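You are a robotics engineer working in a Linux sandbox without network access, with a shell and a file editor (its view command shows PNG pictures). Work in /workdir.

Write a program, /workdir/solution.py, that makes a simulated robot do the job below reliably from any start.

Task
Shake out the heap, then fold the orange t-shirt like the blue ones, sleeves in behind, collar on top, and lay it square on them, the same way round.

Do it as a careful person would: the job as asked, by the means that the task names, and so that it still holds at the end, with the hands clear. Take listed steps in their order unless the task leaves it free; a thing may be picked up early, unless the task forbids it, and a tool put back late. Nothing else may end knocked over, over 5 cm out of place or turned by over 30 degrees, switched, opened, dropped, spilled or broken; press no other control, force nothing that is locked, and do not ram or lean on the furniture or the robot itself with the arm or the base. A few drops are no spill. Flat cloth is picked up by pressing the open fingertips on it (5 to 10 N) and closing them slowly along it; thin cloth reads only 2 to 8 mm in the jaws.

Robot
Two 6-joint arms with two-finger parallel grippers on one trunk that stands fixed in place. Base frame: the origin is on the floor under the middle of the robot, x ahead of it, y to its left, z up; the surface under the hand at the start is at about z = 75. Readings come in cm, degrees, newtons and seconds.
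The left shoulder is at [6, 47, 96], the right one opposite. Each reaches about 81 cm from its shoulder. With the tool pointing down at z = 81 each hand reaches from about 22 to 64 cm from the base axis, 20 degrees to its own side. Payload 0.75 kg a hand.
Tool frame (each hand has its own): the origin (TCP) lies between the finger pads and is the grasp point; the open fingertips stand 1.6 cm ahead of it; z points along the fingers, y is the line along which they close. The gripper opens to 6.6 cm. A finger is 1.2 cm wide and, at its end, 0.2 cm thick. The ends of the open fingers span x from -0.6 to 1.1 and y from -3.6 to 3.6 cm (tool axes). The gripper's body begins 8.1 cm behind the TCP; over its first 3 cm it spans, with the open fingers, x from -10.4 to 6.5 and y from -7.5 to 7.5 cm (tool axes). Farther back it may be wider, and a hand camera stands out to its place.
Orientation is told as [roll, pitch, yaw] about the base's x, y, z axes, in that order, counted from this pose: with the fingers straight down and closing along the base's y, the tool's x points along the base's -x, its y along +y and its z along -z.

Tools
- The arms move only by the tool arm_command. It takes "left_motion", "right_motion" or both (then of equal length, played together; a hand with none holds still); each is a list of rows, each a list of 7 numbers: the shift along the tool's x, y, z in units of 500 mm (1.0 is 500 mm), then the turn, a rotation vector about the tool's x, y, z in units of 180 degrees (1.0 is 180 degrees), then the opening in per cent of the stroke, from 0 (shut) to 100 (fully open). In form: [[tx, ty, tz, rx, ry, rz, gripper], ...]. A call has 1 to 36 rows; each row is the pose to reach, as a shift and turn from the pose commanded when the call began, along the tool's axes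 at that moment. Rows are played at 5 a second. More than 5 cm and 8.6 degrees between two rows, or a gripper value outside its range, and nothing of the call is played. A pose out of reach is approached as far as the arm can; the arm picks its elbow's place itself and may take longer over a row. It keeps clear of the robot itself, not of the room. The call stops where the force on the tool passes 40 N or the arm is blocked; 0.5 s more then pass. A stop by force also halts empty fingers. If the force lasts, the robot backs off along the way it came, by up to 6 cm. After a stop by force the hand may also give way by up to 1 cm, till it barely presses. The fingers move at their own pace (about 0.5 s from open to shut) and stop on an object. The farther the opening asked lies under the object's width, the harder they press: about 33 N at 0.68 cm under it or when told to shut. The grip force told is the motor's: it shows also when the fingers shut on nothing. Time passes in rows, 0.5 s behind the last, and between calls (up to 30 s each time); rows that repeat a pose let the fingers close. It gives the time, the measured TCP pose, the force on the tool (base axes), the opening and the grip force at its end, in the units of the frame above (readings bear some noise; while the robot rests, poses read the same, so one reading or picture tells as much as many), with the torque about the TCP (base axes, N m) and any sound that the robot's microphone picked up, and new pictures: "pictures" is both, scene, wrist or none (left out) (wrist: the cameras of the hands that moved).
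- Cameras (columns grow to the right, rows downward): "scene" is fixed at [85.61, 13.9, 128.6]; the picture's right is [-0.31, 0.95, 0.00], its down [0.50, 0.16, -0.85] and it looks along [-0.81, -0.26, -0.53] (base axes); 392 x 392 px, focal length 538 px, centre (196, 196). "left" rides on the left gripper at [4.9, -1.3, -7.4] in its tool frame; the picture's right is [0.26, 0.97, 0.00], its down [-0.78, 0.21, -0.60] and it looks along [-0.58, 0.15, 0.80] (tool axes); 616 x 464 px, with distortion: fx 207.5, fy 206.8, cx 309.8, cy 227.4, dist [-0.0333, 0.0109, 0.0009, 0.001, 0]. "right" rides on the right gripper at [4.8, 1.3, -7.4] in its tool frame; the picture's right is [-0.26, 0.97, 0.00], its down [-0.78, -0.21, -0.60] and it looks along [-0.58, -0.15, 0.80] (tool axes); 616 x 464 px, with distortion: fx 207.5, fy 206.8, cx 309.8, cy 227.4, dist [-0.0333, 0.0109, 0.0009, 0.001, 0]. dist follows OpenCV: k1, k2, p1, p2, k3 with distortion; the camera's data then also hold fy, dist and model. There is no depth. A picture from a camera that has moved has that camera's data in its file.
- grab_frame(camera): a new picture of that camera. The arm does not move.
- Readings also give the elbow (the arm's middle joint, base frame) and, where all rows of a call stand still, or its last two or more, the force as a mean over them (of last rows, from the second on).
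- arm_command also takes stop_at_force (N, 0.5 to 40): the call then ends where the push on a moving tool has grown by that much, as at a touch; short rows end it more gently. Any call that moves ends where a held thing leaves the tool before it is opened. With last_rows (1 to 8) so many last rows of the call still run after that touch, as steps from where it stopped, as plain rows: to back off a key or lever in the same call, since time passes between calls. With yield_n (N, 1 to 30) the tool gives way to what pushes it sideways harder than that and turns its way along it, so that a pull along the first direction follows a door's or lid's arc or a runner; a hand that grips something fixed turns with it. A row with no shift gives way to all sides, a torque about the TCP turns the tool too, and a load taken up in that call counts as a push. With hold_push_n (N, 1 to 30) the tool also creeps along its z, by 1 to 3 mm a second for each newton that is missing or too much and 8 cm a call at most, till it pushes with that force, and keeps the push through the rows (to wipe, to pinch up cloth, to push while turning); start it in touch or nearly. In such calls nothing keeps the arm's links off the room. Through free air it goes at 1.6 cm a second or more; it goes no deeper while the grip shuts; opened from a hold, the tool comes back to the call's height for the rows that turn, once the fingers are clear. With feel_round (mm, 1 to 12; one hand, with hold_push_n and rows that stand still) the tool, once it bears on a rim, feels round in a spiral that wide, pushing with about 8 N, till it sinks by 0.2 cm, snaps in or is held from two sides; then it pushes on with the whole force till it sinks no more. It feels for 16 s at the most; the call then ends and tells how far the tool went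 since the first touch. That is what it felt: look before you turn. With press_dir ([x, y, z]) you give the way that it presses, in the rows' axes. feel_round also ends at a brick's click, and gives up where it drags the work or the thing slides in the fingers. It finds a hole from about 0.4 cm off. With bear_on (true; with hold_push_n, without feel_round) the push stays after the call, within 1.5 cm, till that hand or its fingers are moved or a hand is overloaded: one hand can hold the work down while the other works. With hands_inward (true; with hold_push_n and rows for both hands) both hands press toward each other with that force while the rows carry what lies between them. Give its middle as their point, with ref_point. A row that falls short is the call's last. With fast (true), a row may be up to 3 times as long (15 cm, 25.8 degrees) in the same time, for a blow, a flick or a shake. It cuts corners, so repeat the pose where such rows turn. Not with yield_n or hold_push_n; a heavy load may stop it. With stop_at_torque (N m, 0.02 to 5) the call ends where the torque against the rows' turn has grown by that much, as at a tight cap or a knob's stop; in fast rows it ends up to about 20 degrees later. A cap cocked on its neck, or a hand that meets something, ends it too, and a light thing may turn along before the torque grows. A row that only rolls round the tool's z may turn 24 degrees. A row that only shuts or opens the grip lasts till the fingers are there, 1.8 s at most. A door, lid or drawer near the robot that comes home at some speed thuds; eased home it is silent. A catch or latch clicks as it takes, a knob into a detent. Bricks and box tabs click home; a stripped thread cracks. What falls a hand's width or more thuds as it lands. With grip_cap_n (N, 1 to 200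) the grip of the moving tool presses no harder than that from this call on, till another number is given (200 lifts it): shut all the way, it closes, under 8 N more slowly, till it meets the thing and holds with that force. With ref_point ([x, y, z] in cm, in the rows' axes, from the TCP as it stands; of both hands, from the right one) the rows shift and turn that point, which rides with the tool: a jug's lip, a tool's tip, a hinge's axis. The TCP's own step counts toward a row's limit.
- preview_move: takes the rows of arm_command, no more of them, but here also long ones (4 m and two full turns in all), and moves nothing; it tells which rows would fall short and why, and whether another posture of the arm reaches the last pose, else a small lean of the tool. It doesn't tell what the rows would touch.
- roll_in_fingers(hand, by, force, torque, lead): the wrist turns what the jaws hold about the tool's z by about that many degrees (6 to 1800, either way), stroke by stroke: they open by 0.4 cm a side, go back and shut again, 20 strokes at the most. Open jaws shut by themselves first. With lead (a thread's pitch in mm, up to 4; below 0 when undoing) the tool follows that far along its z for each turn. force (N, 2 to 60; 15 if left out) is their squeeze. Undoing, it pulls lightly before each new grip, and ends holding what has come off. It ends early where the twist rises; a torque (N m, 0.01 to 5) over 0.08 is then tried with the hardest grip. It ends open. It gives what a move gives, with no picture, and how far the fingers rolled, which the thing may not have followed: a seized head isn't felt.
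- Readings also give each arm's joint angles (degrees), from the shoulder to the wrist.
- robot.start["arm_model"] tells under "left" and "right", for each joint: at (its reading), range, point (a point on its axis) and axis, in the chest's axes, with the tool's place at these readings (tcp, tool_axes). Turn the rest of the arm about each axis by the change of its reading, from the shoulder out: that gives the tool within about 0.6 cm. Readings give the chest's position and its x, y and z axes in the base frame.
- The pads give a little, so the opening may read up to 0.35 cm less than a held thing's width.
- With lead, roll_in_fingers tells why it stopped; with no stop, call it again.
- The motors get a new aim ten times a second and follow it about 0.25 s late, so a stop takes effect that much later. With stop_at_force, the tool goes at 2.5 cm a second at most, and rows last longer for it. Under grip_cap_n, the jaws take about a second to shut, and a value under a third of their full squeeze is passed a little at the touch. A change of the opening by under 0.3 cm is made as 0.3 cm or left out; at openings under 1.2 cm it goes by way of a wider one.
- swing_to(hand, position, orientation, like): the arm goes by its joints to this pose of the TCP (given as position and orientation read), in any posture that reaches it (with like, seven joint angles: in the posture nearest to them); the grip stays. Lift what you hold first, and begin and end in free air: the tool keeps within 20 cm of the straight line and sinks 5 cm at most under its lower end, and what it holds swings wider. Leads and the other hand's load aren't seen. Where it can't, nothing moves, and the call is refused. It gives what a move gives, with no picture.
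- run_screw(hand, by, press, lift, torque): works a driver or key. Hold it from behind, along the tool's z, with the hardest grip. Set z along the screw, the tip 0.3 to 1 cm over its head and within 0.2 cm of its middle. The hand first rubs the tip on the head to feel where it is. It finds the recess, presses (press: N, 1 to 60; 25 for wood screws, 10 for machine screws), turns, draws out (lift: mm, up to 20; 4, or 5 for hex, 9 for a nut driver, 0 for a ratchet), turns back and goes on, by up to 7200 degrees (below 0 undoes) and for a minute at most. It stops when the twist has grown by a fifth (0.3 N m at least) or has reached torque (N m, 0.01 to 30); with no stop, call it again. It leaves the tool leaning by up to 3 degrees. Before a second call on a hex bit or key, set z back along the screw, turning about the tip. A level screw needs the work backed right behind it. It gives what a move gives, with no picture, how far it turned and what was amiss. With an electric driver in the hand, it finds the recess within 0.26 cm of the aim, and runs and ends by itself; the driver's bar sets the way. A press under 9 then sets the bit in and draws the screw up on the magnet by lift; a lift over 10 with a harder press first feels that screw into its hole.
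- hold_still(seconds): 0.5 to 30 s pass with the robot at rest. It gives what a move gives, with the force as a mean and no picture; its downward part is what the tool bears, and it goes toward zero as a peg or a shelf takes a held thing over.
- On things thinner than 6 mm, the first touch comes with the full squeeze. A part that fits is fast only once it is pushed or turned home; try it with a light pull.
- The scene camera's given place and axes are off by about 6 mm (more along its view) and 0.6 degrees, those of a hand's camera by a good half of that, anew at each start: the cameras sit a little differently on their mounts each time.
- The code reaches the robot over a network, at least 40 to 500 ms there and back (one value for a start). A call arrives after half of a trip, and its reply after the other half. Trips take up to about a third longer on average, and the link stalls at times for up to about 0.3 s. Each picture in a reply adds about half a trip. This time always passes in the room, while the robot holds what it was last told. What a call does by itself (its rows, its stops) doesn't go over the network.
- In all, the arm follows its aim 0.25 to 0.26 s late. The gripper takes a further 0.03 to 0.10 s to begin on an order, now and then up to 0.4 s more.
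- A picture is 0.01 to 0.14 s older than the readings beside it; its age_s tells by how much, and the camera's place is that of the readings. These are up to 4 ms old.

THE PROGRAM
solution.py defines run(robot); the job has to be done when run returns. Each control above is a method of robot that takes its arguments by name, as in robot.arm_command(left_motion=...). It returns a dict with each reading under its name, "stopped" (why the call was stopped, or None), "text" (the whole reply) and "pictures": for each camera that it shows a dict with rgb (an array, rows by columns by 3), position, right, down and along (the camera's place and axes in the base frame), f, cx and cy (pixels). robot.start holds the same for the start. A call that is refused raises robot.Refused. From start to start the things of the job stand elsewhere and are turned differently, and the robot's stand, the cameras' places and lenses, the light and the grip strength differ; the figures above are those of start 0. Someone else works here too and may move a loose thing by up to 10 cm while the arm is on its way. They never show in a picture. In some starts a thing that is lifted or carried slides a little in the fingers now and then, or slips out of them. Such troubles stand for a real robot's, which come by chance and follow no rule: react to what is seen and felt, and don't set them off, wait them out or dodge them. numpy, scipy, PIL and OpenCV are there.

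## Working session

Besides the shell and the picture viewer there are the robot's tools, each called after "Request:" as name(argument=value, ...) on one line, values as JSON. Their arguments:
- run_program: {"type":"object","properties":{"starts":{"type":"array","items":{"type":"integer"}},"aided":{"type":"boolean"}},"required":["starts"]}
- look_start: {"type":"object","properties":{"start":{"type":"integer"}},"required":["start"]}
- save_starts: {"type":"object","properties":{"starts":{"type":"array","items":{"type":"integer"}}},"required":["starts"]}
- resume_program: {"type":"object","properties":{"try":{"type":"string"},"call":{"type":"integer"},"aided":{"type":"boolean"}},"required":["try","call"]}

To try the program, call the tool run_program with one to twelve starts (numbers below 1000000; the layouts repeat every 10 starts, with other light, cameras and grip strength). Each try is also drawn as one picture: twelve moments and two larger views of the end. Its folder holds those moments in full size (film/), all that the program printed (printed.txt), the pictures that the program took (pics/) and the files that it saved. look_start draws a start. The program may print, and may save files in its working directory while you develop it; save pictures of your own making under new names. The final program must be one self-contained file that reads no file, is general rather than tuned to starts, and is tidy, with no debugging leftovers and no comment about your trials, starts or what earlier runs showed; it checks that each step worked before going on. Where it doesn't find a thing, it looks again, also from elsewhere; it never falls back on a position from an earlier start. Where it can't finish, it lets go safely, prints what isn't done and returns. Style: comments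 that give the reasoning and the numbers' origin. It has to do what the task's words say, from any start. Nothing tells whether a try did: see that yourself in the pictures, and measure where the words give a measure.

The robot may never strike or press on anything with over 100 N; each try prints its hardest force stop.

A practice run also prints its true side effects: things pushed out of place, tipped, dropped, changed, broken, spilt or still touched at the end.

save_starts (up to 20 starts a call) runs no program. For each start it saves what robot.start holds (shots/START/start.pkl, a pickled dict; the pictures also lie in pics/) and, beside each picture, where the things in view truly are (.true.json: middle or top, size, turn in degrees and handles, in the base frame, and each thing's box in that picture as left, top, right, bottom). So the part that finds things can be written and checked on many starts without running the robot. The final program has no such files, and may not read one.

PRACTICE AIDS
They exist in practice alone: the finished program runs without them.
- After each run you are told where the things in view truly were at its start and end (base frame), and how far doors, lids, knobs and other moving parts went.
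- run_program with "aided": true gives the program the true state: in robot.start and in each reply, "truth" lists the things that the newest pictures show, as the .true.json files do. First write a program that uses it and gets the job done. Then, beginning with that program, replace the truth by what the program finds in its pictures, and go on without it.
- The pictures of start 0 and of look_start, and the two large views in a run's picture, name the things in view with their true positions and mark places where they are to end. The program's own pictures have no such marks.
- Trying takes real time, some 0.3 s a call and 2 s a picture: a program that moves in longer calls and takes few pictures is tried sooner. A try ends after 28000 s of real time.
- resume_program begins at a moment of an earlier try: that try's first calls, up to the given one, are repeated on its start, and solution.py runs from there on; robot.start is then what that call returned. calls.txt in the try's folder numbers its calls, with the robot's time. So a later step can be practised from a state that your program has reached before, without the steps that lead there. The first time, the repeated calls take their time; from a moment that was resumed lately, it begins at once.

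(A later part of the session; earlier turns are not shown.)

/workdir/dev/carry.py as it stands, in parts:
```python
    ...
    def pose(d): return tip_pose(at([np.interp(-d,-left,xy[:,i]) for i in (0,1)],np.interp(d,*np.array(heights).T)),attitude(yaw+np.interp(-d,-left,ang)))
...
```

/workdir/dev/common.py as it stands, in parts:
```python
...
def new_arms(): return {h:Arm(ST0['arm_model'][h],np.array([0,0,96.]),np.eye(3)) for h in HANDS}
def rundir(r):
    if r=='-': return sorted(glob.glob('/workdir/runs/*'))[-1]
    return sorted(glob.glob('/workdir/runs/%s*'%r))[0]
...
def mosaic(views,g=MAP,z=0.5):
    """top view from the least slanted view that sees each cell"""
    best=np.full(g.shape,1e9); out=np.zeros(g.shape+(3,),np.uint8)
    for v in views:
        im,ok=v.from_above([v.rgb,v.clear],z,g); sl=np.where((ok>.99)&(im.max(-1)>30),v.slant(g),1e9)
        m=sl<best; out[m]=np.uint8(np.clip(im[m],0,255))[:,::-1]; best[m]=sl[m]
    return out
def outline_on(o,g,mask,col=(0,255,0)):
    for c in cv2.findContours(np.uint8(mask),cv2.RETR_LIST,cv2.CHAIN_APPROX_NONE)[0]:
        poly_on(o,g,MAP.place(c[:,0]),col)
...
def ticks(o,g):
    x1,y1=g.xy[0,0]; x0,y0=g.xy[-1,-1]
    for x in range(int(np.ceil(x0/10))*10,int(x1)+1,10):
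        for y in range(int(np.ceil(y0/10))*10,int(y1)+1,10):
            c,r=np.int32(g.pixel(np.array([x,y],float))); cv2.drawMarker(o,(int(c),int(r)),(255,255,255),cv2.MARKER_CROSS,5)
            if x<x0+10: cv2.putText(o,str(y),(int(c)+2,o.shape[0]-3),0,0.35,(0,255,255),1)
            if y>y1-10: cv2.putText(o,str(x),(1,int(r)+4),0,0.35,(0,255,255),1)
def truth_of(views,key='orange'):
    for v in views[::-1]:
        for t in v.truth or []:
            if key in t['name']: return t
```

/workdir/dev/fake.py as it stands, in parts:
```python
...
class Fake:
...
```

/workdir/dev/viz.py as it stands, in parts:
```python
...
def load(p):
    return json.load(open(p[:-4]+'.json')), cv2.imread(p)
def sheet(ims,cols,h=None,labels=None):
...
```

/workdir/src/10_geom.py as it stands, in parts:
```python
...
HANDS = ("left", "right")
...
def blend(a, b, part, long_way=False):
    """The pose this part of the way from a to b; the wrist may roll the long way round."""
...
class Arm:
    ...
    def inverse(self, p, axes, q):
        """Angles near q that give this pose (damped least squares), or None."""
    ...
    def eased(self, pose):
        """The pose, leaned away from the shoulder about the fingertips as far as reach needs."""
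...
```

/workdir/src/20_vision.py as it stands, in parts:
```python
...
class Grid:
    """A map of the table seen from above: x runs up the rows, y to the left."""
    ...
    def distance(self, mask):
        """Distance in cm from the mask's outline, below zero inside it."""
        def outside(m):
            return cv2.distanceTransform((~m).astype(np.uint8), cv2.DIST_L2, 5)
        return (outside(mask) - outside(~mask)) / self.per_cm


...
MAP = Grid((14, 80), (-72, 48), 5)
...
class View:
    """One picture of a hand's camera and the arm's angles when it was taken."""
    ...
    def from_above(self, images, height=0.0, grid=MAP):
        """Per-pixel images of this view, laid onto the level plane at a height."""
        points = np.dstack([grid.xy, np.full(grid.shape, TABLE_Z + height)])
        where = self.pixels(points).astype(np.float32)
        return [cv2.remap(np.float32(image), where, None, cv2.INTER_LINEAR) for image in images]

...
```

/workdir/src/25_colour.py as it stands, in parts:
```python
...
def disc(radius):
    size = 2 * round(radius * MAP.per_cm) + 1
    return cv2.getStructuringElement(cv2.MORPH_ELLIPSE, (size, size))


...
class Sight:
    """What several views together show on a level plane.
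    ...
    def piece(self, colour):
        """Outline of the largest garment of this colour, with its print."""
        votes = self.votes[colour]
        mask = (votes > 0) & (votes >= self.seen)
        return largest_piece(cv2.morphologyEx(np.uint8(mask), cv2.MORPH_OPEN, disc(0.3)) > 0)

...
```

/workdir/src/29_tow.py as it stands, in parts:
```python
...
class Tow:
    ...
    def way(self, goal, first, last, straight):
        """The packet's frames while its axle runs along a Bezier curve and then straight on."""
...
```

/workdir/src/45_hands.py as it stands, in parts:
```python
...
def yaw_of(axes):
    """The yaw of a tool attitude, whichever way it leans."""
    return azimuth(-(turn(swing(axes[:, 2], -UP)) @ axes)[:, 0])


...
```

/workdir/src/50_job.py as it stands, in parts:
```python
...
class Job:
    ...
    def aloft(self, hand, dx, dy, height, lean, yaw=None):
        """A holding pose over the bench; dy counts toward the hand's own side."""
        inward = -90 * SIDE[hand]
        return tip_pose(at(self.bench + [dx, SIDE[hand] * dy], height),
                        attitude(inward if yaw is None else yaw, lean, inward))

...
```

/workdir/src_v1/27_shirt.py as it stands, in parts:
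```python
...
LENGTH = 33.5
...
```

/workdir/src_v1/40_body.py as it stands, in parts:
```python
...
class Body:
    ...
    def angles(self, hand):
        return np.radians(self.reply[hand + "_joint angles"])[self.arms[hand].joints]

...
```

View /workdir/pics/a.png

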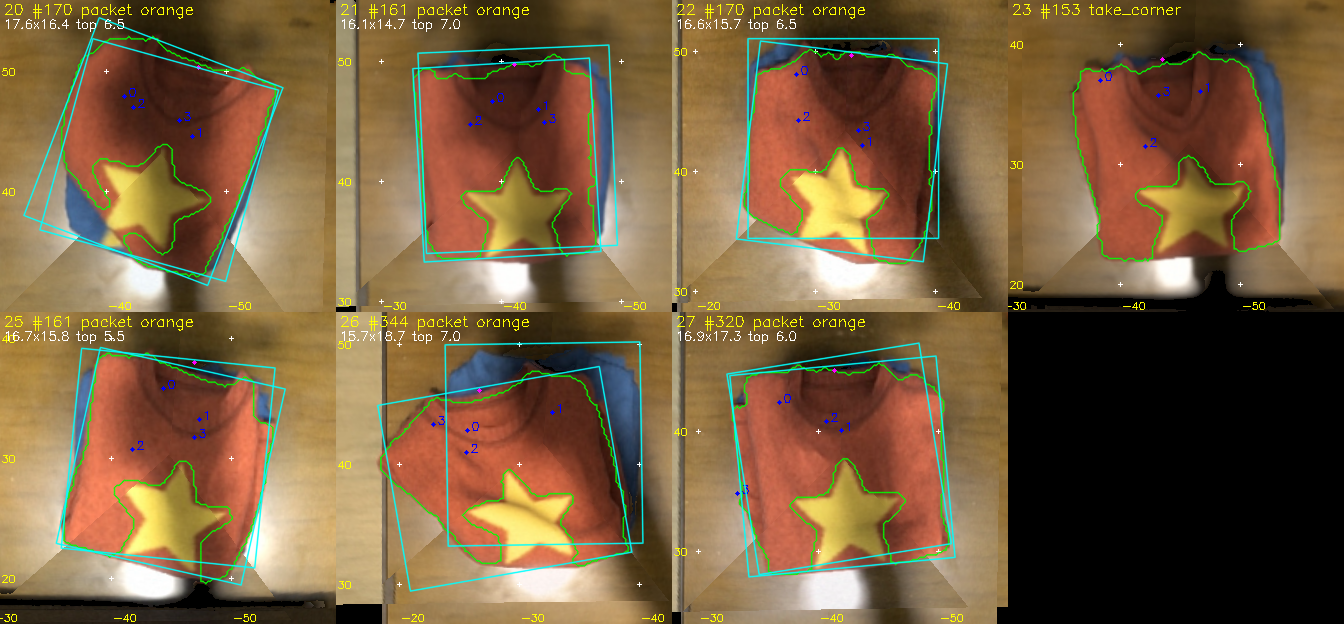

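```bash
cd /workdir; for k in 24 28 29; do echo == $k; grep "PRINT Try\|profile\|packet orange\|FAILED [a-z]\|lay at\|> shake_out\|TEXT\|trail len" runs/035_start$k/log.txt | sed 's/PRINT Trying again://; s/ t[0-9]* / /; s/\[\[.*//; s/angle/a/; s/score/s/; s/overlap/o/' | cut -c1-100 | head -42; done
```

```text
== 24
#36 lay at [ 50.6 -18.1] a 19 s 23 o 0.25 worst 23.0 up 0 sh 0 hem 0 open 0.27
#36 > shake_out
#48 trail length 30.8 
#65 lay at [48.7 -2.6] a 37 s 61 o 0.61 worst 17.0 up 0 sh 1 hem 0 open 0.63
#82 lay at [ 59.8 -12.5] a 2 s 104 o 0.94 worst 2.3 up 0 sh 1 hem 1 open 0.93
#87  the left hand cannot reach [ 51. -14.  77.].
#96 lay at [ 59.8 -12.2] a 2 s 114 o 0.96 worst 1.0 up 0 sh 1 hem 1 open 0.95
#101  the left hand cannot reach [ 51. -14.  77.].
#110 lay at [ 59.8 -11.8] a 3 s 117 o 0.96 worst 0.8 up 0 sh 1 hem 1 open 0.96
#115  the left hand cannot reach [ 51. -14.  77.].
#124 lay at [ 59.8 -11.1] a 3 s 115 o 0.96 worst 0.9 up 0 sh 1 hem 1 open 0.97
#129  the left hand cannot reach [ 51. -14.  77.].
#138 FAILED no print shows on the orange shirt
== 28
#36 lay at [38.4  0.9] a -120 s 23 o 0.25 worst 20.7 up 0 sh 0 hem 0 open 0.26
#36 > shake_out
#48 trail length 30.8 
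#65 lay at [52.7 10.5] a 29 s 40 o 0.57 worst 17.5 up 0 sh 1 hem 0 open 0.61
#82 lay at [62.   2.7] a -1 s 88 o 0.88 worst 8.1 up 0 sh 1 hem 1 open 0.89
#99 lay at [63.7  4.8] a 7 s 94 o 0.91 worst 6.9 up 0 sh 1 hem 1 open 0.9
#116 lay at [64.3  4. ] a 1 s 86 o 0.91 worst 4.3 up 0 sh 1 hem 1 open 0.91
#133 lay at [61.5  3.6] a -1 s 85 o 0.90 worst 5.2 up 0 sh 1 hem 1 open 0.9
#150 lay at [63.2  4. ] a 1 s 91 o 0.91 worst 5.0 up 0 sh 1 hem 1 open 0.9
#150 > shake_out
#162 trail length 33.5 
#179 lay at [54.  -5.2] a -37 s 76 o 0.72 worst 14.9 up 0 sh 1 hem 0 open 0.72
#196 lay at [62.5  4.7] a 5 s 85 o 0.90 worst 5.2 up 0 sh 1 hem 1 open 0.89
#213 lay at [62.3  2.1] a -5 s 85 o 0.90 worst 5.3 up 0 sh 1 hem 1 open 0.89
#230 lay at [64.4  3.4] a -2 s 88 o 0.90 worst 5.3 up 0 sh 1 hem 1 open 0.89
#247 lay at [62.4  3.3] a -4 s 92 o 0.91 worst 5.1 up 0 sh 1 hem 1 open 0.9
#264 lay at [62.9  3.5] a -1 s 85 o 0.91 worst 4.8 up 0 sh 1 hem 1 open 0.9
#264 > shake_out
#276 trail length 28.0 
#293 lay at [23.   2.8] a 173 s 57 o 0.64 worst 10.9 up 0 sh 0 hem 1 open 0.67
#301  the right hand cannot reach [61. -7. 76.].
#310 lay at [46.7 -2. ] a -16 s 32 o 0.31 worst 21.0 up 0 sh 0 hem 0 open 0.33
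#310 > shake_out
#322 trail length 33.7 
#339 lay at [54.  12.9] a 35 s 57 o 0.63 worst 16.5 up 0 sh 1 hem 0 open 0.64
#339 > shake_out
#351 trail length 32.7 
#362  the shirt does not come to lie flat.
#370 lay at [54.  13.1] a 37 s 63 o 0.67 worst 15.7 up 0 sh 1 hem 0 open 0.67
#370 > shake_out
#382 trail length 33.0 
#399 lay at [26.7  4.5] a -180 s 71 o 0.70 worst 9.5 up 0 sh 0 hem 1 open 0.7
#407  the right hand cannot reach [61. -6. 76.].
#416 lay at [48.3 10. ] a 10 s 28 o 0.33 worst 22.1 up 0 sh 0 hem 0 open 0.36
#416 > shake_out
#428 trail length 28.4 
#445 lay at [23.7  3. ] a 174 s 71 o 0.73 worst 9.1 up 0 sh 0 hem 1 open 0.73
#453  the right hand cannot reach [61. -7. 76.].
#462 lay at [34.4  0.4] a -171 s 32 o 0.35 worst 23.0 up 0 sh 0 hem 0 open 0.37
#462 > shake_out
#474 trail length 30.3 
#491 lay at [25.1  3.5] a -176 s 65 o 0.69 worst 10.1 up 0 sh 0 hem 1 open 0.72
== 29
#36 lay at [ 51.4 -20.9] a 30 s 23 o 0.25 worst 22.4 up 0 sh 0 hem 0 open 0.27
#36 > shake_out
#48 trail length 31.0 
#65 lay at [48.3 -4.1] a 38 s 59 o 0.65 worst 15.7 up 0 sh 1 hem 0 open 0.65
#73  the left hand cannot reach [53. -3. 76.].
#82 lay at [28.3  4.3] a 89 s 29 o 0.28 worst 17.4 up 0 sh 0 hem 0 open 0.27
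#82 > shake_out
#95 trail length 32.4 
#112 lay at [ 21.5 -14.1] a -177 s 76 o 0.76 worst 8.4 up 1 sh 0 hem 1 open 0.76
#119  a pinch caught no cloth.
#127 lay at [ 21.9 -14.5] a -176 s 75 o 0.76 worst 8.4 up 1 sh 0 hem 1 open 0.76
#134  a pinch caught no cloth.
#142 lay at [ 22.4 -14.9] a -175 s 74 o 0.76 worst 8.3 up 1 sh 0 hem 0 open 0.75
#142 > shake_out
#154 trail length 33.2 
#171 lay at [48.5 -3.7] a 39 s 58 o 0.60 worst 17.1 up 0 sh 1 hem 0 open 0.61
#179  the left hand cannot reach [53. -3. 76.].
#188 lay at [ 29.9 -18. ] a -164 s 29 o 0.30 worst 24.0 up 0 sh 0 hem 0 open 0.31
#188 > shake_out
#201 trail length 33.0 
#218 lay at [47.  -4.1] a 42 s 56 o 0.65 worst 15.1 up 0 sh 1 hem 0 open 0.65
#226  the left hand cannot reach [53. -4. 76.].
#235 lay at [  7.3 -18.6] a -167 s 30 o 0.31 worst 17.2 up 0 sh 0 hem 0 open 0.28
#235 > shake_out
#248 trail length 28.0 
#265 lay at [22.   3.4] a 117 s 35 o 0.53 worst 12.8 up 0 sh 0 hem 0 open 0.54
#265 > shake_out
#277 trail length 27.7 
#294 lay at [ 20.8 -11.5] a 177 s 77 o 0.84 worst 4.4 up 1 sh 0 hem 1 open 0.82
#311 lay at [ 57.1 -10.2] a 5 s 64 o 0.84 worst 5.8 up 0 sh 1 hem 1 open 0.82
#319  the left hand cannot reach [53. -3. 76.].
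#328 lay at [ 41.3 -20.3] a -13 s 35 o 0.37 worst 16.9 up 0 sh 0 hem 0 open 0.32
#328 > shake_out
#340 trail length 32.8 
#357 lay at [ 48.  -21.5] a -39 s 57 o 0.59 worst 17.4 up 0 sh 1 hem 0 open 0.59
#357 > shake_out
#370 trail length 33.0 
#387 lay at [ 48.6 -21. ] a -36 s 60 o 0.63 worst 16.8 up 0 sh 1 hem 0 open 0.63
#387 > shake_out
#400 trail length 32.6 
#411  the shirt does not come to lie flat.
#419 lay at [ 22.6 -13.4] a 180 s 72 o 0.71 worst 9.5 up 0 sh 0 hem 1 open 0.71
```

```bash
cd /workdir; grep -h "bench" runs/035_start2*/log.txt | grep -v ">"; sed -n '/^#65/,/^#82/p' runs/035_start29/log.txt | cut -c1-150; sed -n '/^#82/,/^#99/p' runs/035_start28/log.txt | cut -c1-150; python dev/dbg.py 035_start28,035_start29 "[e for e in D if 'marks' in e and e['call']>40][:10]" 5 5.5 "(25,27)"
```

```text
#24 t36 bench [43. -1.]
#24 t37 bench [43. -1.]
#24 t34 bench [43. -1.]
#24 t36 bench [41. -8.]
#24 t40 bench [ 43. -12.]
#24 t35 bench [41. -9.]
#24 t39 bench [43. -1.]
#24 t34 bench [41. -8.]
#24 t36 bench [46.  4.]
#24 t37 bench [ 41. -13.]
#65 t122 lay at [48.3 -4.1] angle 38 score 59 overlap 0.65 worst 15.7 up 0 sh 1 hem 0 open 0.65
#65 t122 > hang_and_lay
#65 t122 pinch left [40.1  1.5 75. ] yaw -52 lean 15
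#65 t122 pinch right [ 51.4 -13.8  75. ] yaw 128 lean 15
#70 t132 pinched | l tip [39.3  1.6 75.9] F [ 5.3 -7.6 -2.8] w 0.38 | r tip [ 50.  -14.6  75.9] F [ 8.9  6.1 -3. ] w 0.26
#73 t138 TROUBLE in hang_and_lay the left hand cannot reach [53. -3. 76.]
#73 t138 > recover
#73 t138 PRINT Trying again: the left hand cannot reach [53. -3. 76.].
#73 t138 > let_go_safely
#74 t142 let go | l tip [37.  -2.1 78.1] F [-8.9 25.5  1.8] w 0.35 | r tip [ 36.8 -25.   78.5] F [ -1.7 -18.1   1.9] w 0.26
#82 t151 lay at [28.3  4.3] angle 89 score 29 overlap 0.28 worst 17.4 up 0 sh 0 hem 0 open 0.27
#82 t148 lay at [62.   2.7] angle -1 score 88 overlap 0.88 worst 8.1 up 0 sh 1 hem 1 open 0.89
#82 t148 > hang_and_lay
#82 t148 pinch left [59.7 12.2 75. ] yaw -91 lean 30
#82 t148 pinch right [57.3 -6.7 75. ] yaw 89 lean 35
#87 t157 pinched | l tip [58.3 12.5 76. ] F [11.2 -7.2 -2.8] w 0.31 | r tip [55.9 -7.  75.8] F [11.9  6.  -3.5] w 0.31
#91 t168 let go | l tip [58.4 13.1 77.2] F [-11.8   4.9   2.2] w 0.31 | r tip [58.7 -4.8 77.5] F [-3.2 -0.6  1.7] w 0.31
#99 t178 lay at [63.7  4.8] angle 7 score 94 overlap 0.91 worst 6.9 up 0 sh 1 hem 1 open 0.9
#820 t1523 lay at [53.5 12.5] angle 34 score 68 overlap 0.70 worst 14.6 up 1 sh 1 hem 0 open 0.7
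#820 t1523 > hang_and_lay
#820 t1523 TROUBLE in hang_and_lay the right hand cannot pinch at [56.  3.]
#820 t1523 > hang_and_lay
#820 t1523 TROUBLE in hang_and_lay the right hand cannot pinch at [56.  5.]
#820 t1523 > shake_out
#820 t1523 > pick_from_heap
#820 t1523 pinch right [ 32.7 -14.1  75. ] yaw 136 lean 0
#825 t1533 pinched | r tip [ 32.6 -14.3  76.1] F [ 0.2 -0.5 -3.4] w 0.27
#825 t1533 > trail
#832 t1550 trail length 31.5 [[42.7, -7.0, 75.2], [39.0, -13.8, 92.8], [37.6, -3.1, 75.1], [39.2, 16.6, 75.3]]
#832 t1550 pinch left [40.6 16.3 75. ] yaw -13 lean 0
#837 t1558 pinched | l tip [40.  15.9 76.1] F [ 4.9 -4.8 -4.1] w 0.34
#841 t1569 let go | l tip [35.2 21.2 79.2] F [0.7 0.1 0.6] w 0.34 | r tip [ 35.3 -13.4  79.3] F [2.3 1.1 1. ] w 0.27
#849 t1578 lay at [53.8 12. ] angle 35 score 65 overlap 0.64 worst 16.8 up 0 sh 1 hem 0 open 0.65
#849 t1578 > hang_and_lay
#849 t1578 TROUBLE in hang_and_lay the right hand cannot pinch at [57.  3.]
#849 t1578 > hang_and_lay
#849 t1578 TROUBLE in hang_and_lay the right hand cannot pinch at [56.  5.]
#849 t1578 > shake_out
#849 t1578 > pick_from_heap
#849 t1578 pinch left [34.3 21.7 75. ] yaw 47 lean 0
#854 t1590 pinched | l tip [34.2 21.7 76.4] F [ 0.5  1.1 -2.7] w 0.27
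#854 t1590 > trail
#861 t1609 trail length 33.3 [[37.6, 3.2, 76.4], [37.3, -1.2, 75.1], [39.5, -10.5, 75.6], [39.7, 22.1, 92.4]]
#861 t1609 pinch right [ 41.  -10.1  75. ] yaw -16 lean 0
#866 t1617 pinched | r tip [ 40.6 -10.1  75.8] F [ 0.  -1.4 -1.9] w 0.27
#870 t1629 let go | l tip [35.2 21.3 79.2] F [ 2.5 -0.1  2.6] w 0.24 | r tip [ 35.4 -13.2  79.2] F [1.9 1.3 0.6] w 0.24
#878 t1638 lay at [25.9  3.7] angle 179 score 74 overlap 0.69 worst 9.7 up 0 sh 0 hem 1 open 0.71
#878 t1638 > hang_and_lay
#878 t1638 pinch left [58.4 13.7 75. ] yaw -91 lean 20
#878 t1638 pinch right [58.4 -7.2 75. ] yaw 74 lean 25
#883 t1648 pinched | l tip [57. 14. 76.] F [11.2 -6.2 -1.3] w 0.37 | r tip [56.7 -7.3 75.7] F [ 7.8  5.6 -1.9] w 0.24
#886 t1655 TROUBLE in hang_and_lay the right hand cannot reach [61. -6. 76.]
#886 t1655 > recover
#886 t1655 PRINT Trying again: the right hand cannot reach [61. -6. 76.].
#886 t1655 > let_go_safely
#887 t1658 let go | l tip [40.5 15.3 78.2] F [-3.9  6.5  1.3] w 0.34 | r tip [41.  -7.4 78.5] F [-5.3 -8.2  1.7] w 0.24
#895 t1668 lay at [34.  -2.6] angle -165 score 30 overlap 0.27 worst 25.4 up 0 sh 0 hem 0 open 0.3
#895 t1668 > shake_out
#895 t1668 > pick_from_heap
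#895 t1668 pinch left [35.2 13.6 75. ] yaw -128 lean 0
#900 t1677 pinched | l tip [34.9 13.5 76. ] F [-1.   0.2 -3.4] w 0.44
#900 t1677 > trail
#907 t1694 trail length 23.7 [[40.4, 27.9, 80.6], [38.7, 9.5, 75.8], [42.4, -1.3, 75.8], [39.1, 22.5, 79.9]]
#908 t1696 let go | l tip [40.4 24.8 83.9] F [ 1.  -2.   2.8] w 0.44
#910 t1703 pinch right [43.7 -0.4 75. ] yaw 22 lean 5
#915 t1711 pinched | r tip [43.  -0.1 75.6] F [ 9.7 11.1 -3.1] w 0.31
#915 t1711 > trail
#922 t1728 trail length 32.1 [[38.5, 16.5, 76.4], [46.6, 1.7, 76.6], [39.3, -15.7, 91.2], [34.0, 15.0, 75.1]]
#922 t1728 pinch left [33.1 16.2 75. ] yaw 23 lean 0
#927 t1736 pinched | l tip [32.6 16.3 76.1] F [-0.5  0.5 -4.3] w 0.54
#931 t1748 let go | l tip [35.2 21.5 79.3] F [2.8 0.1 1. ] w 0.51 | r tip [ 35.2 -13.2  79. ] F [2.4 1.3 0.2] w 0.27
#939 t1757 lay at [22.7  6.6] angle -174 score 57 overlap 0.63 worst 11.2 up 0 sh 0 hem 1 open 0.63
#939 t1757 > hang_and_lay
#939 t1757 pinch left [54.7 20.6 75. ] yaw -84 lean 10
#939 t1757 pinch right [55.7 -0.1 75. ] yaw 66 lean 30
#944 t1767 pinched | l tip [53.3 21.  75.9] F [ 9.6 -3.1 -3. ] w 0.31 | r tip [54.5 -0.2 75.8] F [10.9  8.4 -3. ] w 0.37
#947 t1774 TROUBLE in hang_and_lay the right hand cannot reach [61. -6. 76.]
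#947 t1774 > recover
#947 t1774 PRINT Trying again: the right hand cannot reach [61. -6. 76.].
#947 t1774 > let_go_safely
#948 t1777 let go | l tip [40.4 14.5 78.4] F [-5.1  4.8  2.6] w 0.31 | r tip [40.5 -6.9 78.2] F [-5.2 -5.4  1.7] w 0.37
#956 t1786 lay at [45.7  8.6] angle 5 score 27 overlap 0.25 worst 23.7 up 0 sh 0 hem 0 open 0.26
#956 t1786 > shake_out
#956 t1786 > pick_from_heap
#956 t1786 pinch right [33.4 -9.4 75. ] yaw 125 lean 0
#961 t1796 pinched | r tip [33.1 -9.5 75.9] F [-1.6  0.7 -3.2] w 0.48
#961 t1796 > trail
#968 t1813 trail length 26.3 [[43.8, 7.8, 75.1], [39.3, -9.3, 75.1], [39.5, -16.9, 88.0], [30.1, 9.2, 75.4]]
#968 t1813 pinch left [31.8  9.8 75. ] yaw -144 lean 0
#973 t1823 pinched | l tip [31.5  9.9 75.9] F [-0.2  1.3 -3.1] w 0.24
#977 t1833 let go | l tip [35.2 21.5 79.2] F [ 1.6 -1.2  1.2] w 0.24 | r tip [ 35.3 -13.2  78.9] F [1.8 2.3 1. ] w 0.27
#985 t1843 lay at [22.2  0.5] angle -179 score 65 overlap 0.72 worst 8.6 up 0 sh 0 hem 1 open 0.72
#985 t1843 > hang_and_lay
#985 t1843 pinch left [54.6 11.3 75. ] yaw -89 lean 10
#985 t1843 pinch right [54.  -9.7 75. ] yaw 91 lean 10
#990 t1852 pinched | l tip [53.1 11.8 75.8] F [ 7.1 -4.5 -1.7] w 0.20 | r tip [ 52.3 -10.1  75.6] F [10.3  7.8 -3.2] w 0.31
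20
```

View /workdir/pics/a.png

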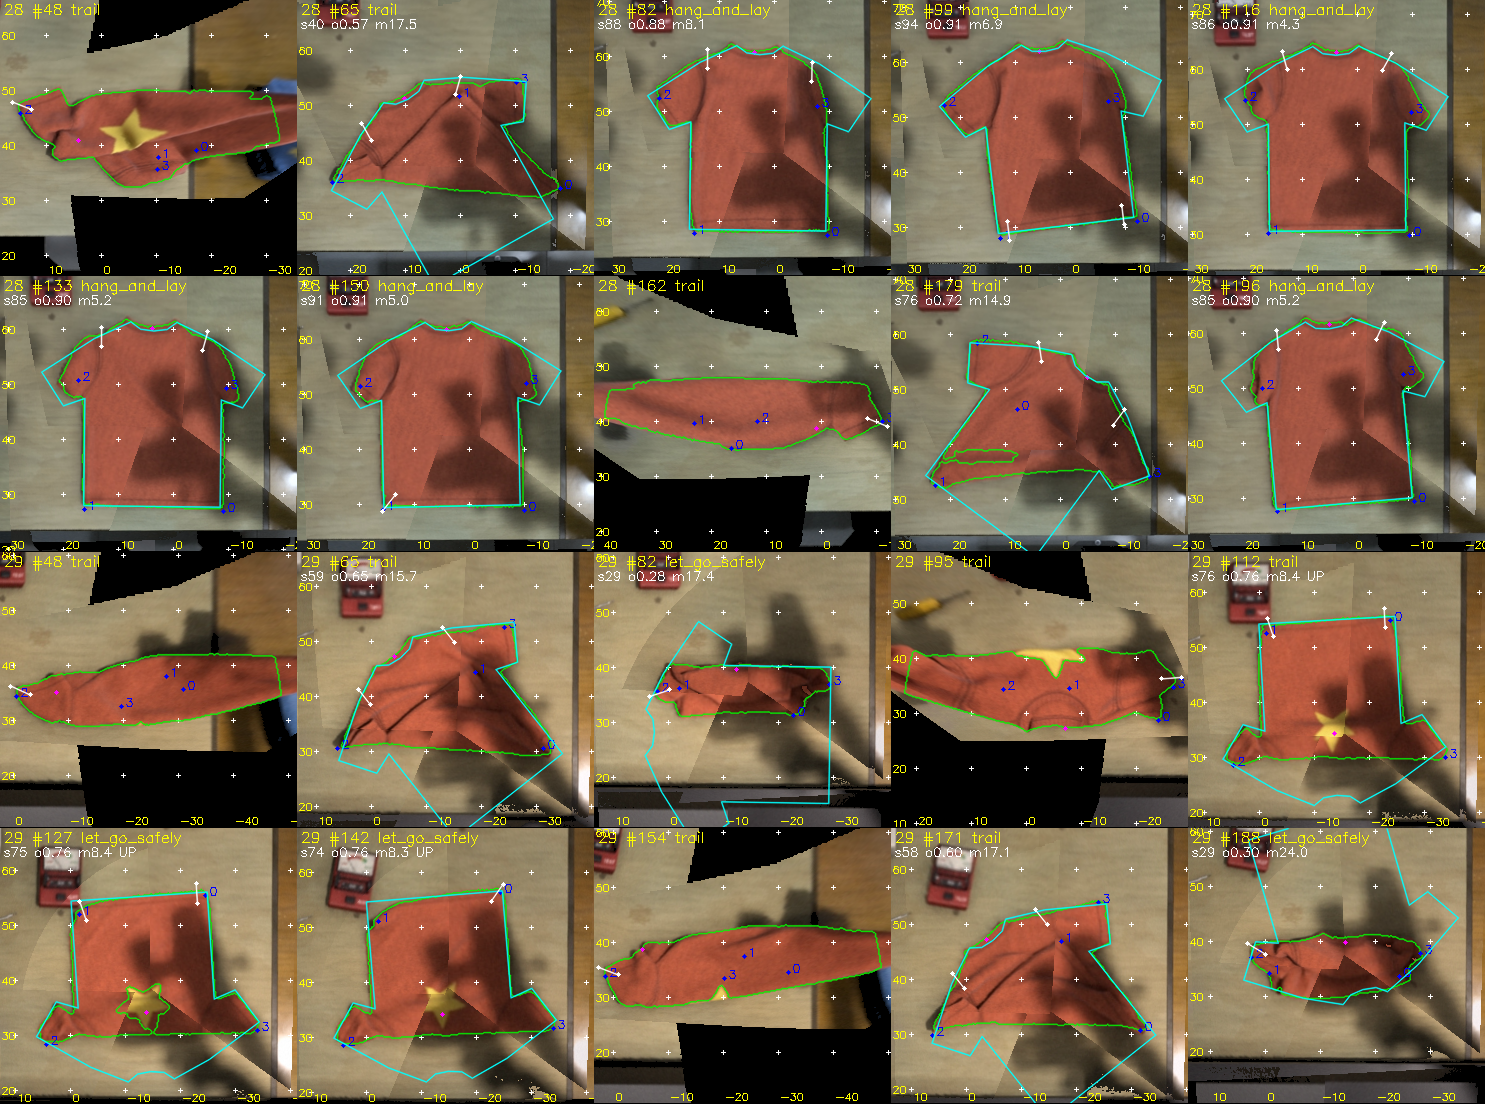

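```bash
cd /workdir; cat > dev/t14.py <<'E'
exec(open('/workdir/dev/common.py').read())
from fake import Fake
def at_call(run,call):
    C=pickle.load(open('runs/%s/calls.pkl'%run,'rb')); f=Fake(globals(),0); j=Job(f)
    for h,e in pickle.load(open('runs/%s/cal.pkl'%run,'rb')).items(): j.hands.arms[h].errors=e
    r=[c['reply'] for c in C[:call] if 'left_position' in c['reply']][-1]; j.hands.reply=r
    for h in HANDS: f.q[h]=j.hands.angles(h); j.hands.opening[h]=0
    j.bench=pickle.load(open('runs/%s/job.pkl'%run,'rb'))['bench']; return j
def why(j,hand,way):
    arm=j.hands.arms[hand]; q=j.hands.angles(hand); way=[j.hands.pose(hand)]+way
    for a,b in zip(way,way[1:]):
        for part in (.25,.5,.75,1):
            p=arm.eased(blend(a,b,part)); r=arm.inverse(p.p-arm.errors[12:],p.axes,q+arm.errors[:6])
            if r is None: print(p.tip,'no ik'); continue
            q=r-arm.errors[:6]
        print(p.tip,'lean %.0f'%np.degrees(np.arccos(-p.axes[2,2])),np.degrees(q).round())
if __name__=='__main__':
  for run,call,hand in (('035_start29',73,'left'),('035_start28',886,'right')):
    j=at_call(run,call); yaw=yaw_of(j.hands.pose(hand).axes); print(yaw,np.degrees(j.hands.arms[hand].errors[:6])); drop=29.5 if hand=='left' else 32
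    why(j,hand,[j.aloft(hand,a-LENGTH/2,9.7,h,30,yaw) for a,h in [(-2, drop + 6), (-1.5, drop), (0.45 * drop, 0.48 * drop), (drop - 3.5, 4), (drop - 0.5, 1.5)]])
  a=j.hands.arms['right']; print(a.length,a.hand_length,np.degrees(a.limits),np.degrees(a.rest),a.points)
E
python dev/t14.py
```

```text
-89.06610731257153 [ 0.09 -0.03  0.02  0.6  -3.26  0.35]
[ 22.25  -3.3  110.5 ] lean 30 [ 67.  15.  64.  11.  77. -23.]
[ 22.75  -3.3  104.5 ] lean 30 [ 67.  15.  76.  12.  65. -26.]
[37.52 -3.3  89.16] lean 30 [ 51.  36.  72.  23.  54. -50.]
[50.25 -3.3  79.  ] lean 30 [ 42.  67.  33.  24.  65. -56.]
[53.25 -3.3  76.5 ] lean 35 [ 40.  70.  33.  26.  56. -59.]
74.27175510886266 [ 0.74  0.4  -0.39 -1.63 -2.6   0.68]
[ 27.25  -5.7  113.  ] lean 30 [ 54.   4.  75.  19.  79. -20.]
[ 27.75  -5.7  107.  ] lean 30 [ 54.   3.  87.  20.  69. -25.]
[43.65 -5.7  90.36] lean 30 [ 38.  30.  79.  30.  57. -50.]
[57.75 -5.7  79.  ] lean 31 [ 30.  65.  35.  30.  65. -53.]
[60.75 -5.7  76.5 ] lean 36 [ 29.  69.  35.  32.  56. -56.]
60.5819394554656 19.974215879646838 [[-175.  175.]
 [-104.   70.]
 [   2.  178.]
 [-175.  175.]
 [-105.  126.]
 [-175.  175.]] [40.98  9.07 80.44 -0.01 91.69 40.75] [[  5.99 -46.99  91.19]
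 [  5.99 -46.99  96.  ]
 [ 14.   -40.03 124.69]
 [ 29.1  -26.93 124.86]
 [ 36.65 -20.37 124.95]
 [ 36.49 -20.51 114.47]]
```

```bash
cd /workdir; for k in 20 21 22 23 25 26 27; do echo == $k; grep "lay at\|> shake_out\|> fold_sides\|PRINT Try" runs/035_start$k/log.txt | sed 's/PRINT Trying again://; s/ t[0-9]* / /; s/angle/a/; s/score/s/; s/overlap/o/; s/lay at//; s/open.*//' | tail -n +3 | cut -c1-80; done; python dev/dbg.py 035_start20,035_start21,035_start22,035_start23,035_start24,035_start25,035_start26,035_start27 "[e for e in D if 'marks' in e and 80<e['call']<100 and 'text' in e['marks'][0]][:1]+T('packet orange')[:1]" 6 6 "(20,23)"
```

```text
== 20
#65  [49.9  5.3] a 31 s 46 o 0.59 worst 17.1 up 0 sh 1 hem 0 
#82  [58.7 -1. ] a -0 s 91 o 0.92 worst 4.5 up 0 sh 1 hem 1 
#99  [60.  -1.6] a -0 s 89 o 0.92 worst 3.8 up 0 sh 1 hem 1 
#99 > fold_sides
== 21
#65  [47.7  6.5] a 32 s 46 o 0.57 worst 16.3 up 0 sh 1 hem 0 
#82  [60.2 -1.2] a -1 s 102 o 0.94 worst 3.5 up 0 sh 1 hem 1 
#82 > fold_sides
== 22
#65  [48.8  5.5] a 31 s 44 o 0.59 worst 16.6 up 0 sh 1 hem 0 
#82  [59.2 -1. ] a 2 s 79 o 0.90 worst 2.8 up 0 sh 1 hem 0 
#99  [59.9 -0.3] a 5 s 110 o 0.95 worst 1.3 up 0 sh 1 hem 1 
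#99 > fold_sides
== 23
#65  [49.3  0.5] a 38 s 68 o 0.69 worst 15.3 up 0 sh 1 hem 0 
#82  [57.4 -8.1] a -1 s 115 o 0.96 worst 1.2 up 0 sh 1 hem 1 
#82 > fold_sides
== 25
#65  [47.5 -2.8] a 31 s 44 o 0.58 worst 15.5 up 0 sh 1 hem 0 
#82  [57.7 -8.4] a 2 s 107 o 0.95 worst 1.9 up 0 sh 1 hem 1 
#82 > fold_sides
== 26
#65  [49.7  5.4] a 28 s 46 o 0.58 worst 17.3 up 0 sh 1 hem 0 
#82  [59.1 -0.1] a 4 s 90 o 0.92 worst 3.4 up 0 sh 1 hem 1 
#82 > fold_sides
#140  the shirt is not folded neatly.
#146  [55.8 -2.4] a 12 s 29 o 0.25 worst 18.4 up 0 sh 0 hem 0 
#146 > shake_out
#161  the right hand cannot pinch at [45. 34.].
#173  [29.3 40.9] a 120 s 21 o 0.11 worst 25.5 up 0 sh 0 hem 0 
#173 > shake_out
#202  [22.6 15. ] a 125 s 44 o 0.50 worst 16.8 up 0 sh 0 hem 0 
#202 > shake_out
#231  [49.9  7.9] a 35 s 76 o 0.68 worst 15.8 up 0 sh 1 hem 0 
#248  [59.1 -2. ] a -1 s 80 o 0.90 worst 4.2 up 0 sh 1 hem 0 
#265  [59.1 -0.1] a 4 s 87 o 0.91 worst 3.9 up 0 sh 1 hem 1 
#265 > fold_sides
== 27
#65  [46.1 -1.1] a 32 s 43 o 0.57 worst 14.9 up 0 sh 1 hem 0 
#82  [57.9 -8.1] a 0 s 110 o 0.95 worst 1.0 up 0 sh 1 hem 1 
#82 > fold_sides
#126  the left hand cannot pinch at [58. -3.].
#132  [58.  -5.3] a -5 s 36 o 0.50 worst 17.3 up 0 sh 0 hem 0 
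#132 > shake_out
#161  [ 47.3 -17.5] a -46 s 78 o 0.79 worst 11.6 up 0 sh 1 hem 0 
#161 > shake_out
#190  [20.8 -7.8] a -179 s 74 o 0.81 worst 4.7 up 1 sh 0 hem 1 
#207  [58.  -6.7] a 3 s 83 o 0.88 worst 5.1 up 0 sh 1 hem 1 
#224  [57.4 -7.7] a -1 s 82 o 0.89 worst 5.5 up 0 sh 1 hem 1 
#241  [59.4 -7.2] a 2 s 99 o 0.93 worst 3.2 up 0 sh 1 hem 1 
#241 > fold_sides
15
```

View /workdir/pics/a.png

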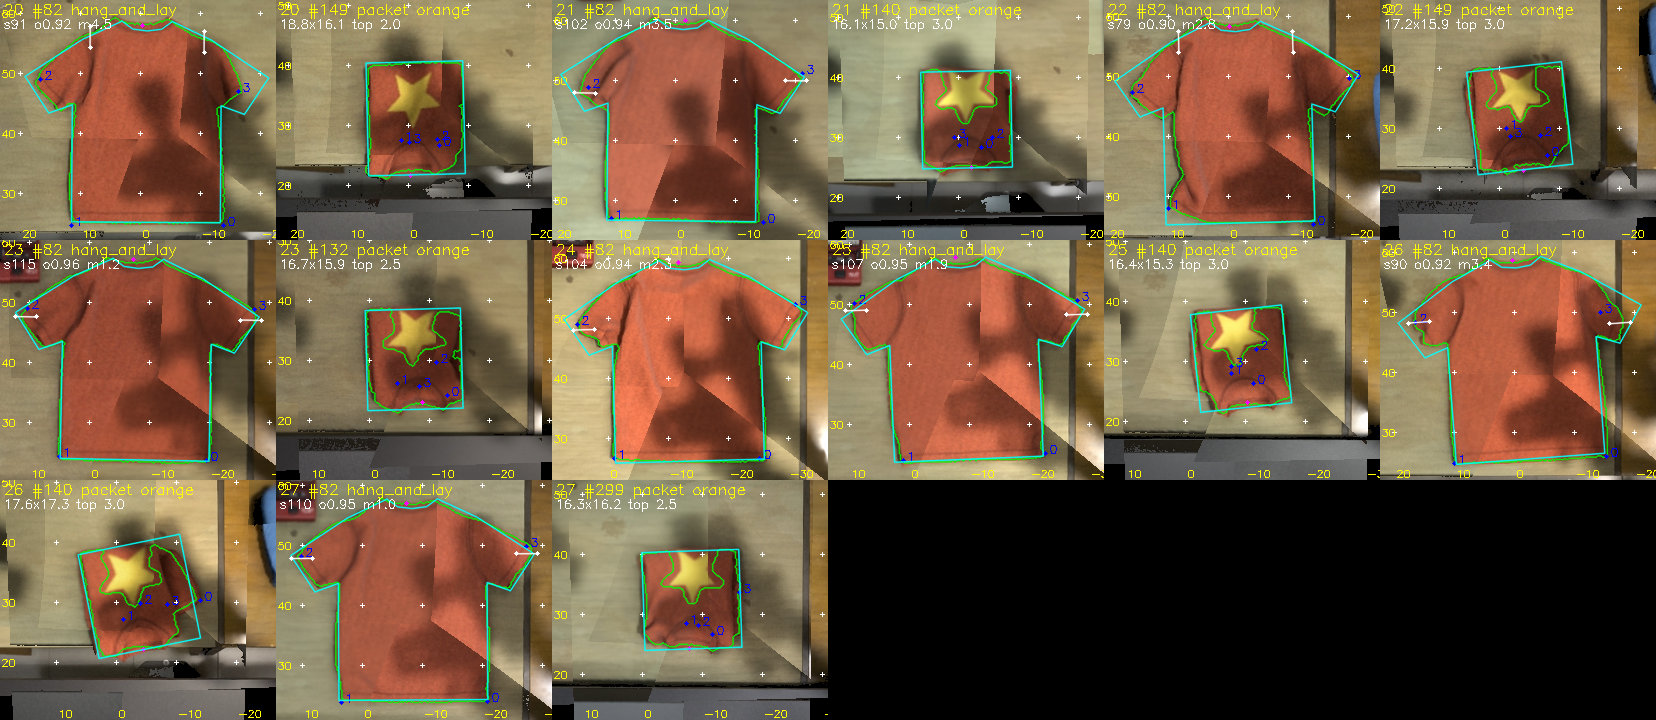

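```bash
cd /workdir; sed -n '/^#82/,/^#140/p' runs/035_start26/log.txt | grep -v ">" | sed 's/F \[[^]]*\] //g' | cut -c1-130; for k in 20 22; do grep -v ">" runs/035_start$k/log.txt | sed 's/F \[[^]]*\] //g' | tail -9 | head -5| cut -c1-130; done; python - <<'E'
import subprocess
subprocess.run('''python dev/dbg.py 035_start26,035_start20,035_start22 "[e for e in D if (e['call'] in (104,126,140) and '26' in d[-2:] and e['tag']!='look_at_packet') or ('26' not in d[-2:] and (e['tag']=='side' or e['call']==135))]" 4 9 "(19,17)"''',shell=True)
E
```

```text
#82 t154 lay at [59.1 -0.1] angle 4 score 90 overlap 0.92 worst 3.4 up 0 sh 1 hem 1 open 0.93
#82 t154 pinch left [48.5 16.1 75. ] yaw 4 lean 0
#87 t164 pinched | l tip [48.1 16.1 75.9] w 0.33
#88 t168 let go | l tip [50.1 -1.7 78.1] w 0.30
#90 t170 pinch right [ 48.3 -17.5  75. ] yaw 4 lean 0
#95 t180 pinched | r tip [ 47.7 -17.1  76. ] w 0.23
#96 t183 let go | r tip [50.   0.  78.1] w 0.23
#104 t192 pinch left [27.7  6.9 75. ] yaw 4 lean 0
#109 t203 pinched | l tip [27.3  7.  76. ] w 0.30
#110 t206 let go | l tip [28.3  0.5 77.9] w 0.30
#112 t208 pinch right [ 31.5 -13.1  75. ] yaw 4 lean 0
#117 t217 pinched | r tip [ 30.7 -13.   76.2] w 0.26
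#118 t220 let go | r tip [31.2 -5.4 78. ] w 0.26
#126 t228 profile 7.0/-7.2 7.4/-6.8 7.6/-6.3 7.4/-6.7 7.5/-7.1 6.9/-6.8 6.3/-6.5 u -33.4..0.4
#126 t228 landing left [27.5  3.4 78. ] yaw -86 lean 30
#126 t228 landing right [29.  -7.9 78. ] yaw 79 lean 35
#126 t228 pinch left [56.6  5.6 75. ] yaw -86 lean 30
#126 t228 pinch right [56.8 -5.4 75. ] yaw 79 lean 30
#131 t239 pinched | l tip [54.6  5.8 76. ] w 0.66 | r tip [55.  -5.3 76.2] w 0.33
#132 t243 let go | l tip [28.1  3.2 79.3] w 0.66 | r tip [29.6 -7.7 79.2] w 0.33
#140 t257 packet orange [31.2 -3.7] angle -169 size [17.6 17.3] top 3.0 star [-4.2 -1.2] fill 0.82
#141 t248 let go | l tip [27.9  4.7 79.3] w 0.38 | r tip [29.1 -6.7 79.3] w 0.65
#149 t262 packet orange [31.4 -1.1] angle -179 size [18.8 16.1] top 2.0 star [-3.3 -0.8] fill 0.94
#155 t273 packet blue [ 42.7 -44.3] angle -15 size [16.5 16.1] top 3.5 star [-4.9  0.3] fill 0.93
#155 t273 pinch right [38.9  4.4 75. ] yaw 106 lean 10
#160 t285 pinched | r tip [37.3  3.3 76. ] w 0.79
#141 t235 let go | l tip [28.   2.5 79.2] w 0.43 | r tip [30.4 -8.5 79.3] w 0.35
#149 t248 packet orange [31.8 -3.3] angle -174 size [17.2 15.9] top 3.0 star [-4.2 -0.1] fill 0.89
#155 t257 packet blue [ 42.8 -32.2] angle 0 size [16.6 15.9] top 3.5 star [-4.9  0.6] fill 0.94
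#155 t257 pinch right [38.   2.6 75. ] yaw 111 lean 5
#160 t270 pinched | r tip [36.6  1.5 76.2] w 0.90
7
```

View /workdir/pics/a.png

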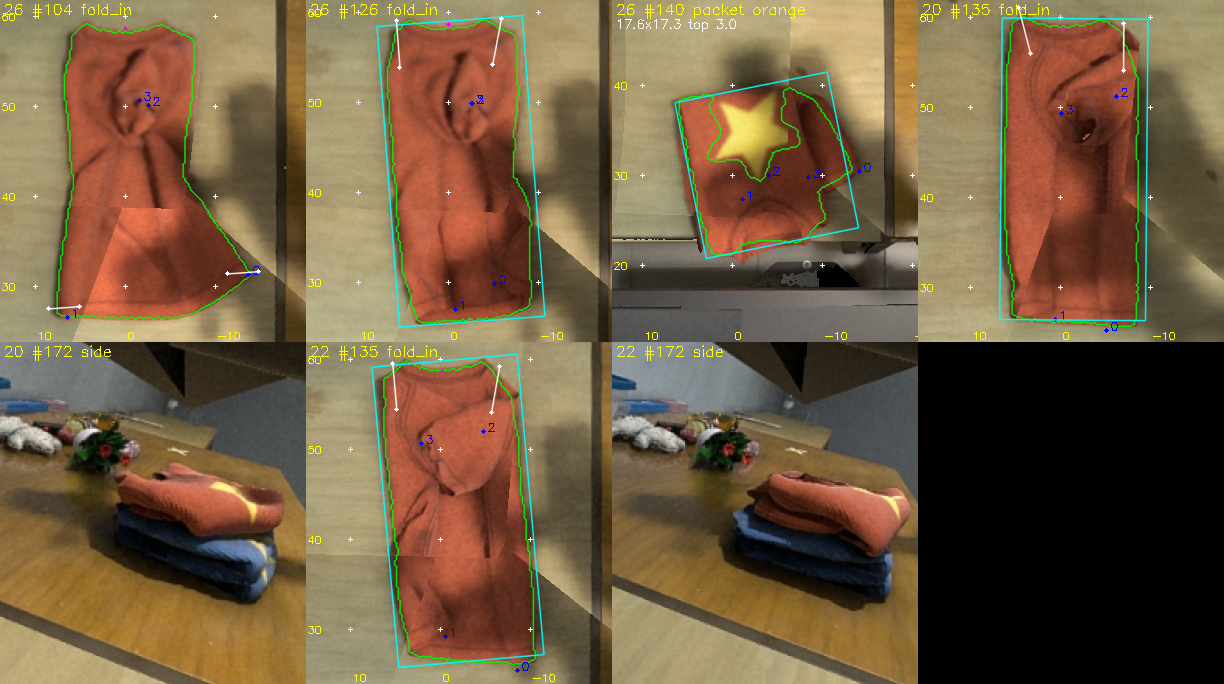

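```bash
cd /workdir; cat > dev/t15.py <<'E'
exec(open('/workdir/dev/common.py').read())
ims=[]; g=Grid((14,80),(-62,32),4)
for k in (28,24,29,23):
    d='runs/035_start%d'%k; log=pickle.load(open(d+'/log.pkl','rb'))[:12]; arms=new_arms()
    for h,e in pickle.load(open(d+'/cal.pkl','rb')).items(): arms[h].errors=e
    V=[]
    for l in log:
        pic=dict(l['pic']); pic['rgb']=cv2.imdecode(pic['rgb'],1); a=arms[l['cam']]; V.append(View(pic,a,np.radians(l['read'][l['cam']+'_joint angles'])[a.joints]))
    S=Sight(V,1.0); free=S.bare|(MAP.distance(S.piece('orange'))<2.5)
    o=mosaic(V,g,1.0); outline_on(o,g,cv2.morphologyEx(np.uint8(free),cv2.MORPH_CLOSE,disc(0.8))>0); ticks(o,g); ims.append(o)
cv2.imwrite('pics/a.png',sheet(ims,4))
E
python dev/t15.py
```

```text
(no output)
```

View /workdir/pics/a.png

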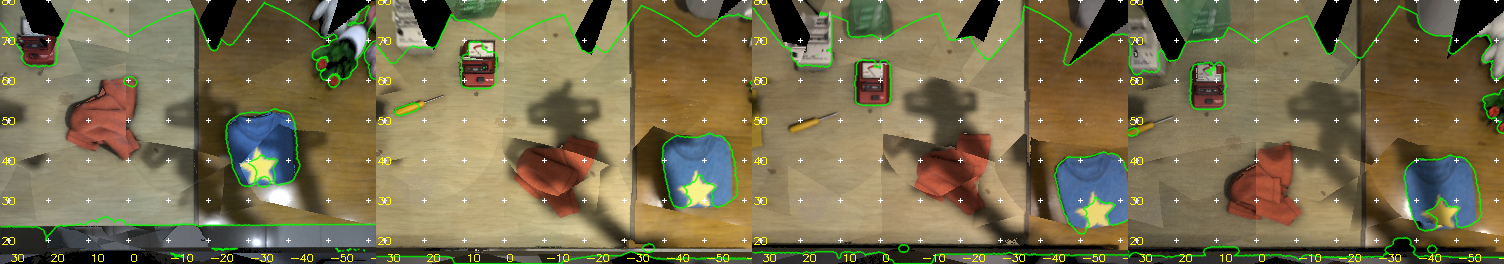

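```bash
cd /workdir; cat >> dev/common.py <<'E'
def views_of(run,pick):
    d=rundir(run); log=pickle.load(open(d+'/log.pkl','rb')); arms=new_arms(); V=[]
    for h,e in pickle.load(open(d+'/cal.pkl','rb')).items(): arms[h].errors=e
    for l in pick(log):
        pic=dict(l['pic']); pic['rgb']=cv2.imdecode(pic['rgb'],1); a=arms[l['cam']]; V.append(View(pic,a,np.radians(l['read'][l['cam']+'_joint angles'])[a.joints])); V[-1].truth=l['truth']
    return V
E
python - <<'E'
exec(open('/workdir/dev/common.py').read())
for run,sel in [('035_start23',slice(-3,None))]+[('035_start%d'%k,slice(-4,-1)) for k in (20,21,22,25,26,27)]:
    V=views_of(run,lambda L:L[sel]); t=truth_of(V); c=np.array(t['centre'][:2]); out=[]
    for v in V:
        im=v.from_above([v.rgb],6.5)[0]; L=np.log(im+2); r=L[...,0]-L[...,1]; b=L[...,2]-L[...,1]
        near=np.linalg.norm(MAP.xy-(c-[3.5,0]),axis=-1)<2.0; far=np.linalg.norm(MAP.xy-(c+[3,0]),axis=-1)<2.0
        out.append('star r%.2f b%.2f max%.0f | cloth r%.2f b%.2f'%(np.median(r[near]),np.median(b[near]),np.median(im[near].max(-1)),np.median(r[far]),np.median(b[far])))
    print(run,*out,sep='  ')
E
```

```text
035_start23  star r0.20 b-0.86 max176 | cloth r0.74 b-0.39  star r0.20 b-0.88 max167 | cloth r0.74 b-0.39  star r0.19 b-0.84 max176 | cloth r0.74 b-0.39
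035_start20  star r0.15 b-0.91 max151 | cloth r0.71 b-0.43  star r0.16 b-0.91 max136 | cloth r0.70 b-0.40  star r0.15 b-0.90 max150 | cloth r0.69 b-0.41
035_start21  star r0.17 b-0.88 max152 | cloth r0.72 b-0.35  star r0.17 b-0.86 max149 | cloth r0.73 b-0.34  star r0.16 b-0.87 max157 | cloth r0.74 b-0.35
035_start22  star r0.14 b-0.85 max247 | cloth r0.73 b-0.37  star r0.13 b-0.82 max252 | cloth r0.73 b-0.37  star r0.12 b-0.80 max253 | cloth r0.73 b-0.37
035_start25  star r0.14 b-0.85 max212 | cloth r0.67 b-0.35  star r0.14 b-0.85 max187 | cloth r0.68 b-0.36  star r0.14 b-0.84 max220 | cloth r0.67 b-0.35
035_start26  star r0.15 b-0.64 max252 | cloth r0.71 b-0.38  star r0.18 b-0.62 max248 | cloth r0.71 b-0.38  star r0.20 b-0.64 max233 | cloth r0.71 b-0.38
035_start27  star r0.15 b-0.83 max210 | cloth r0.70 b-0.32  star r0.15 b-0.82 max199 | cloth r0.70 b-0.31  star r0.14 b-0.83 max210 | cloth r0.69 b-0.31
```

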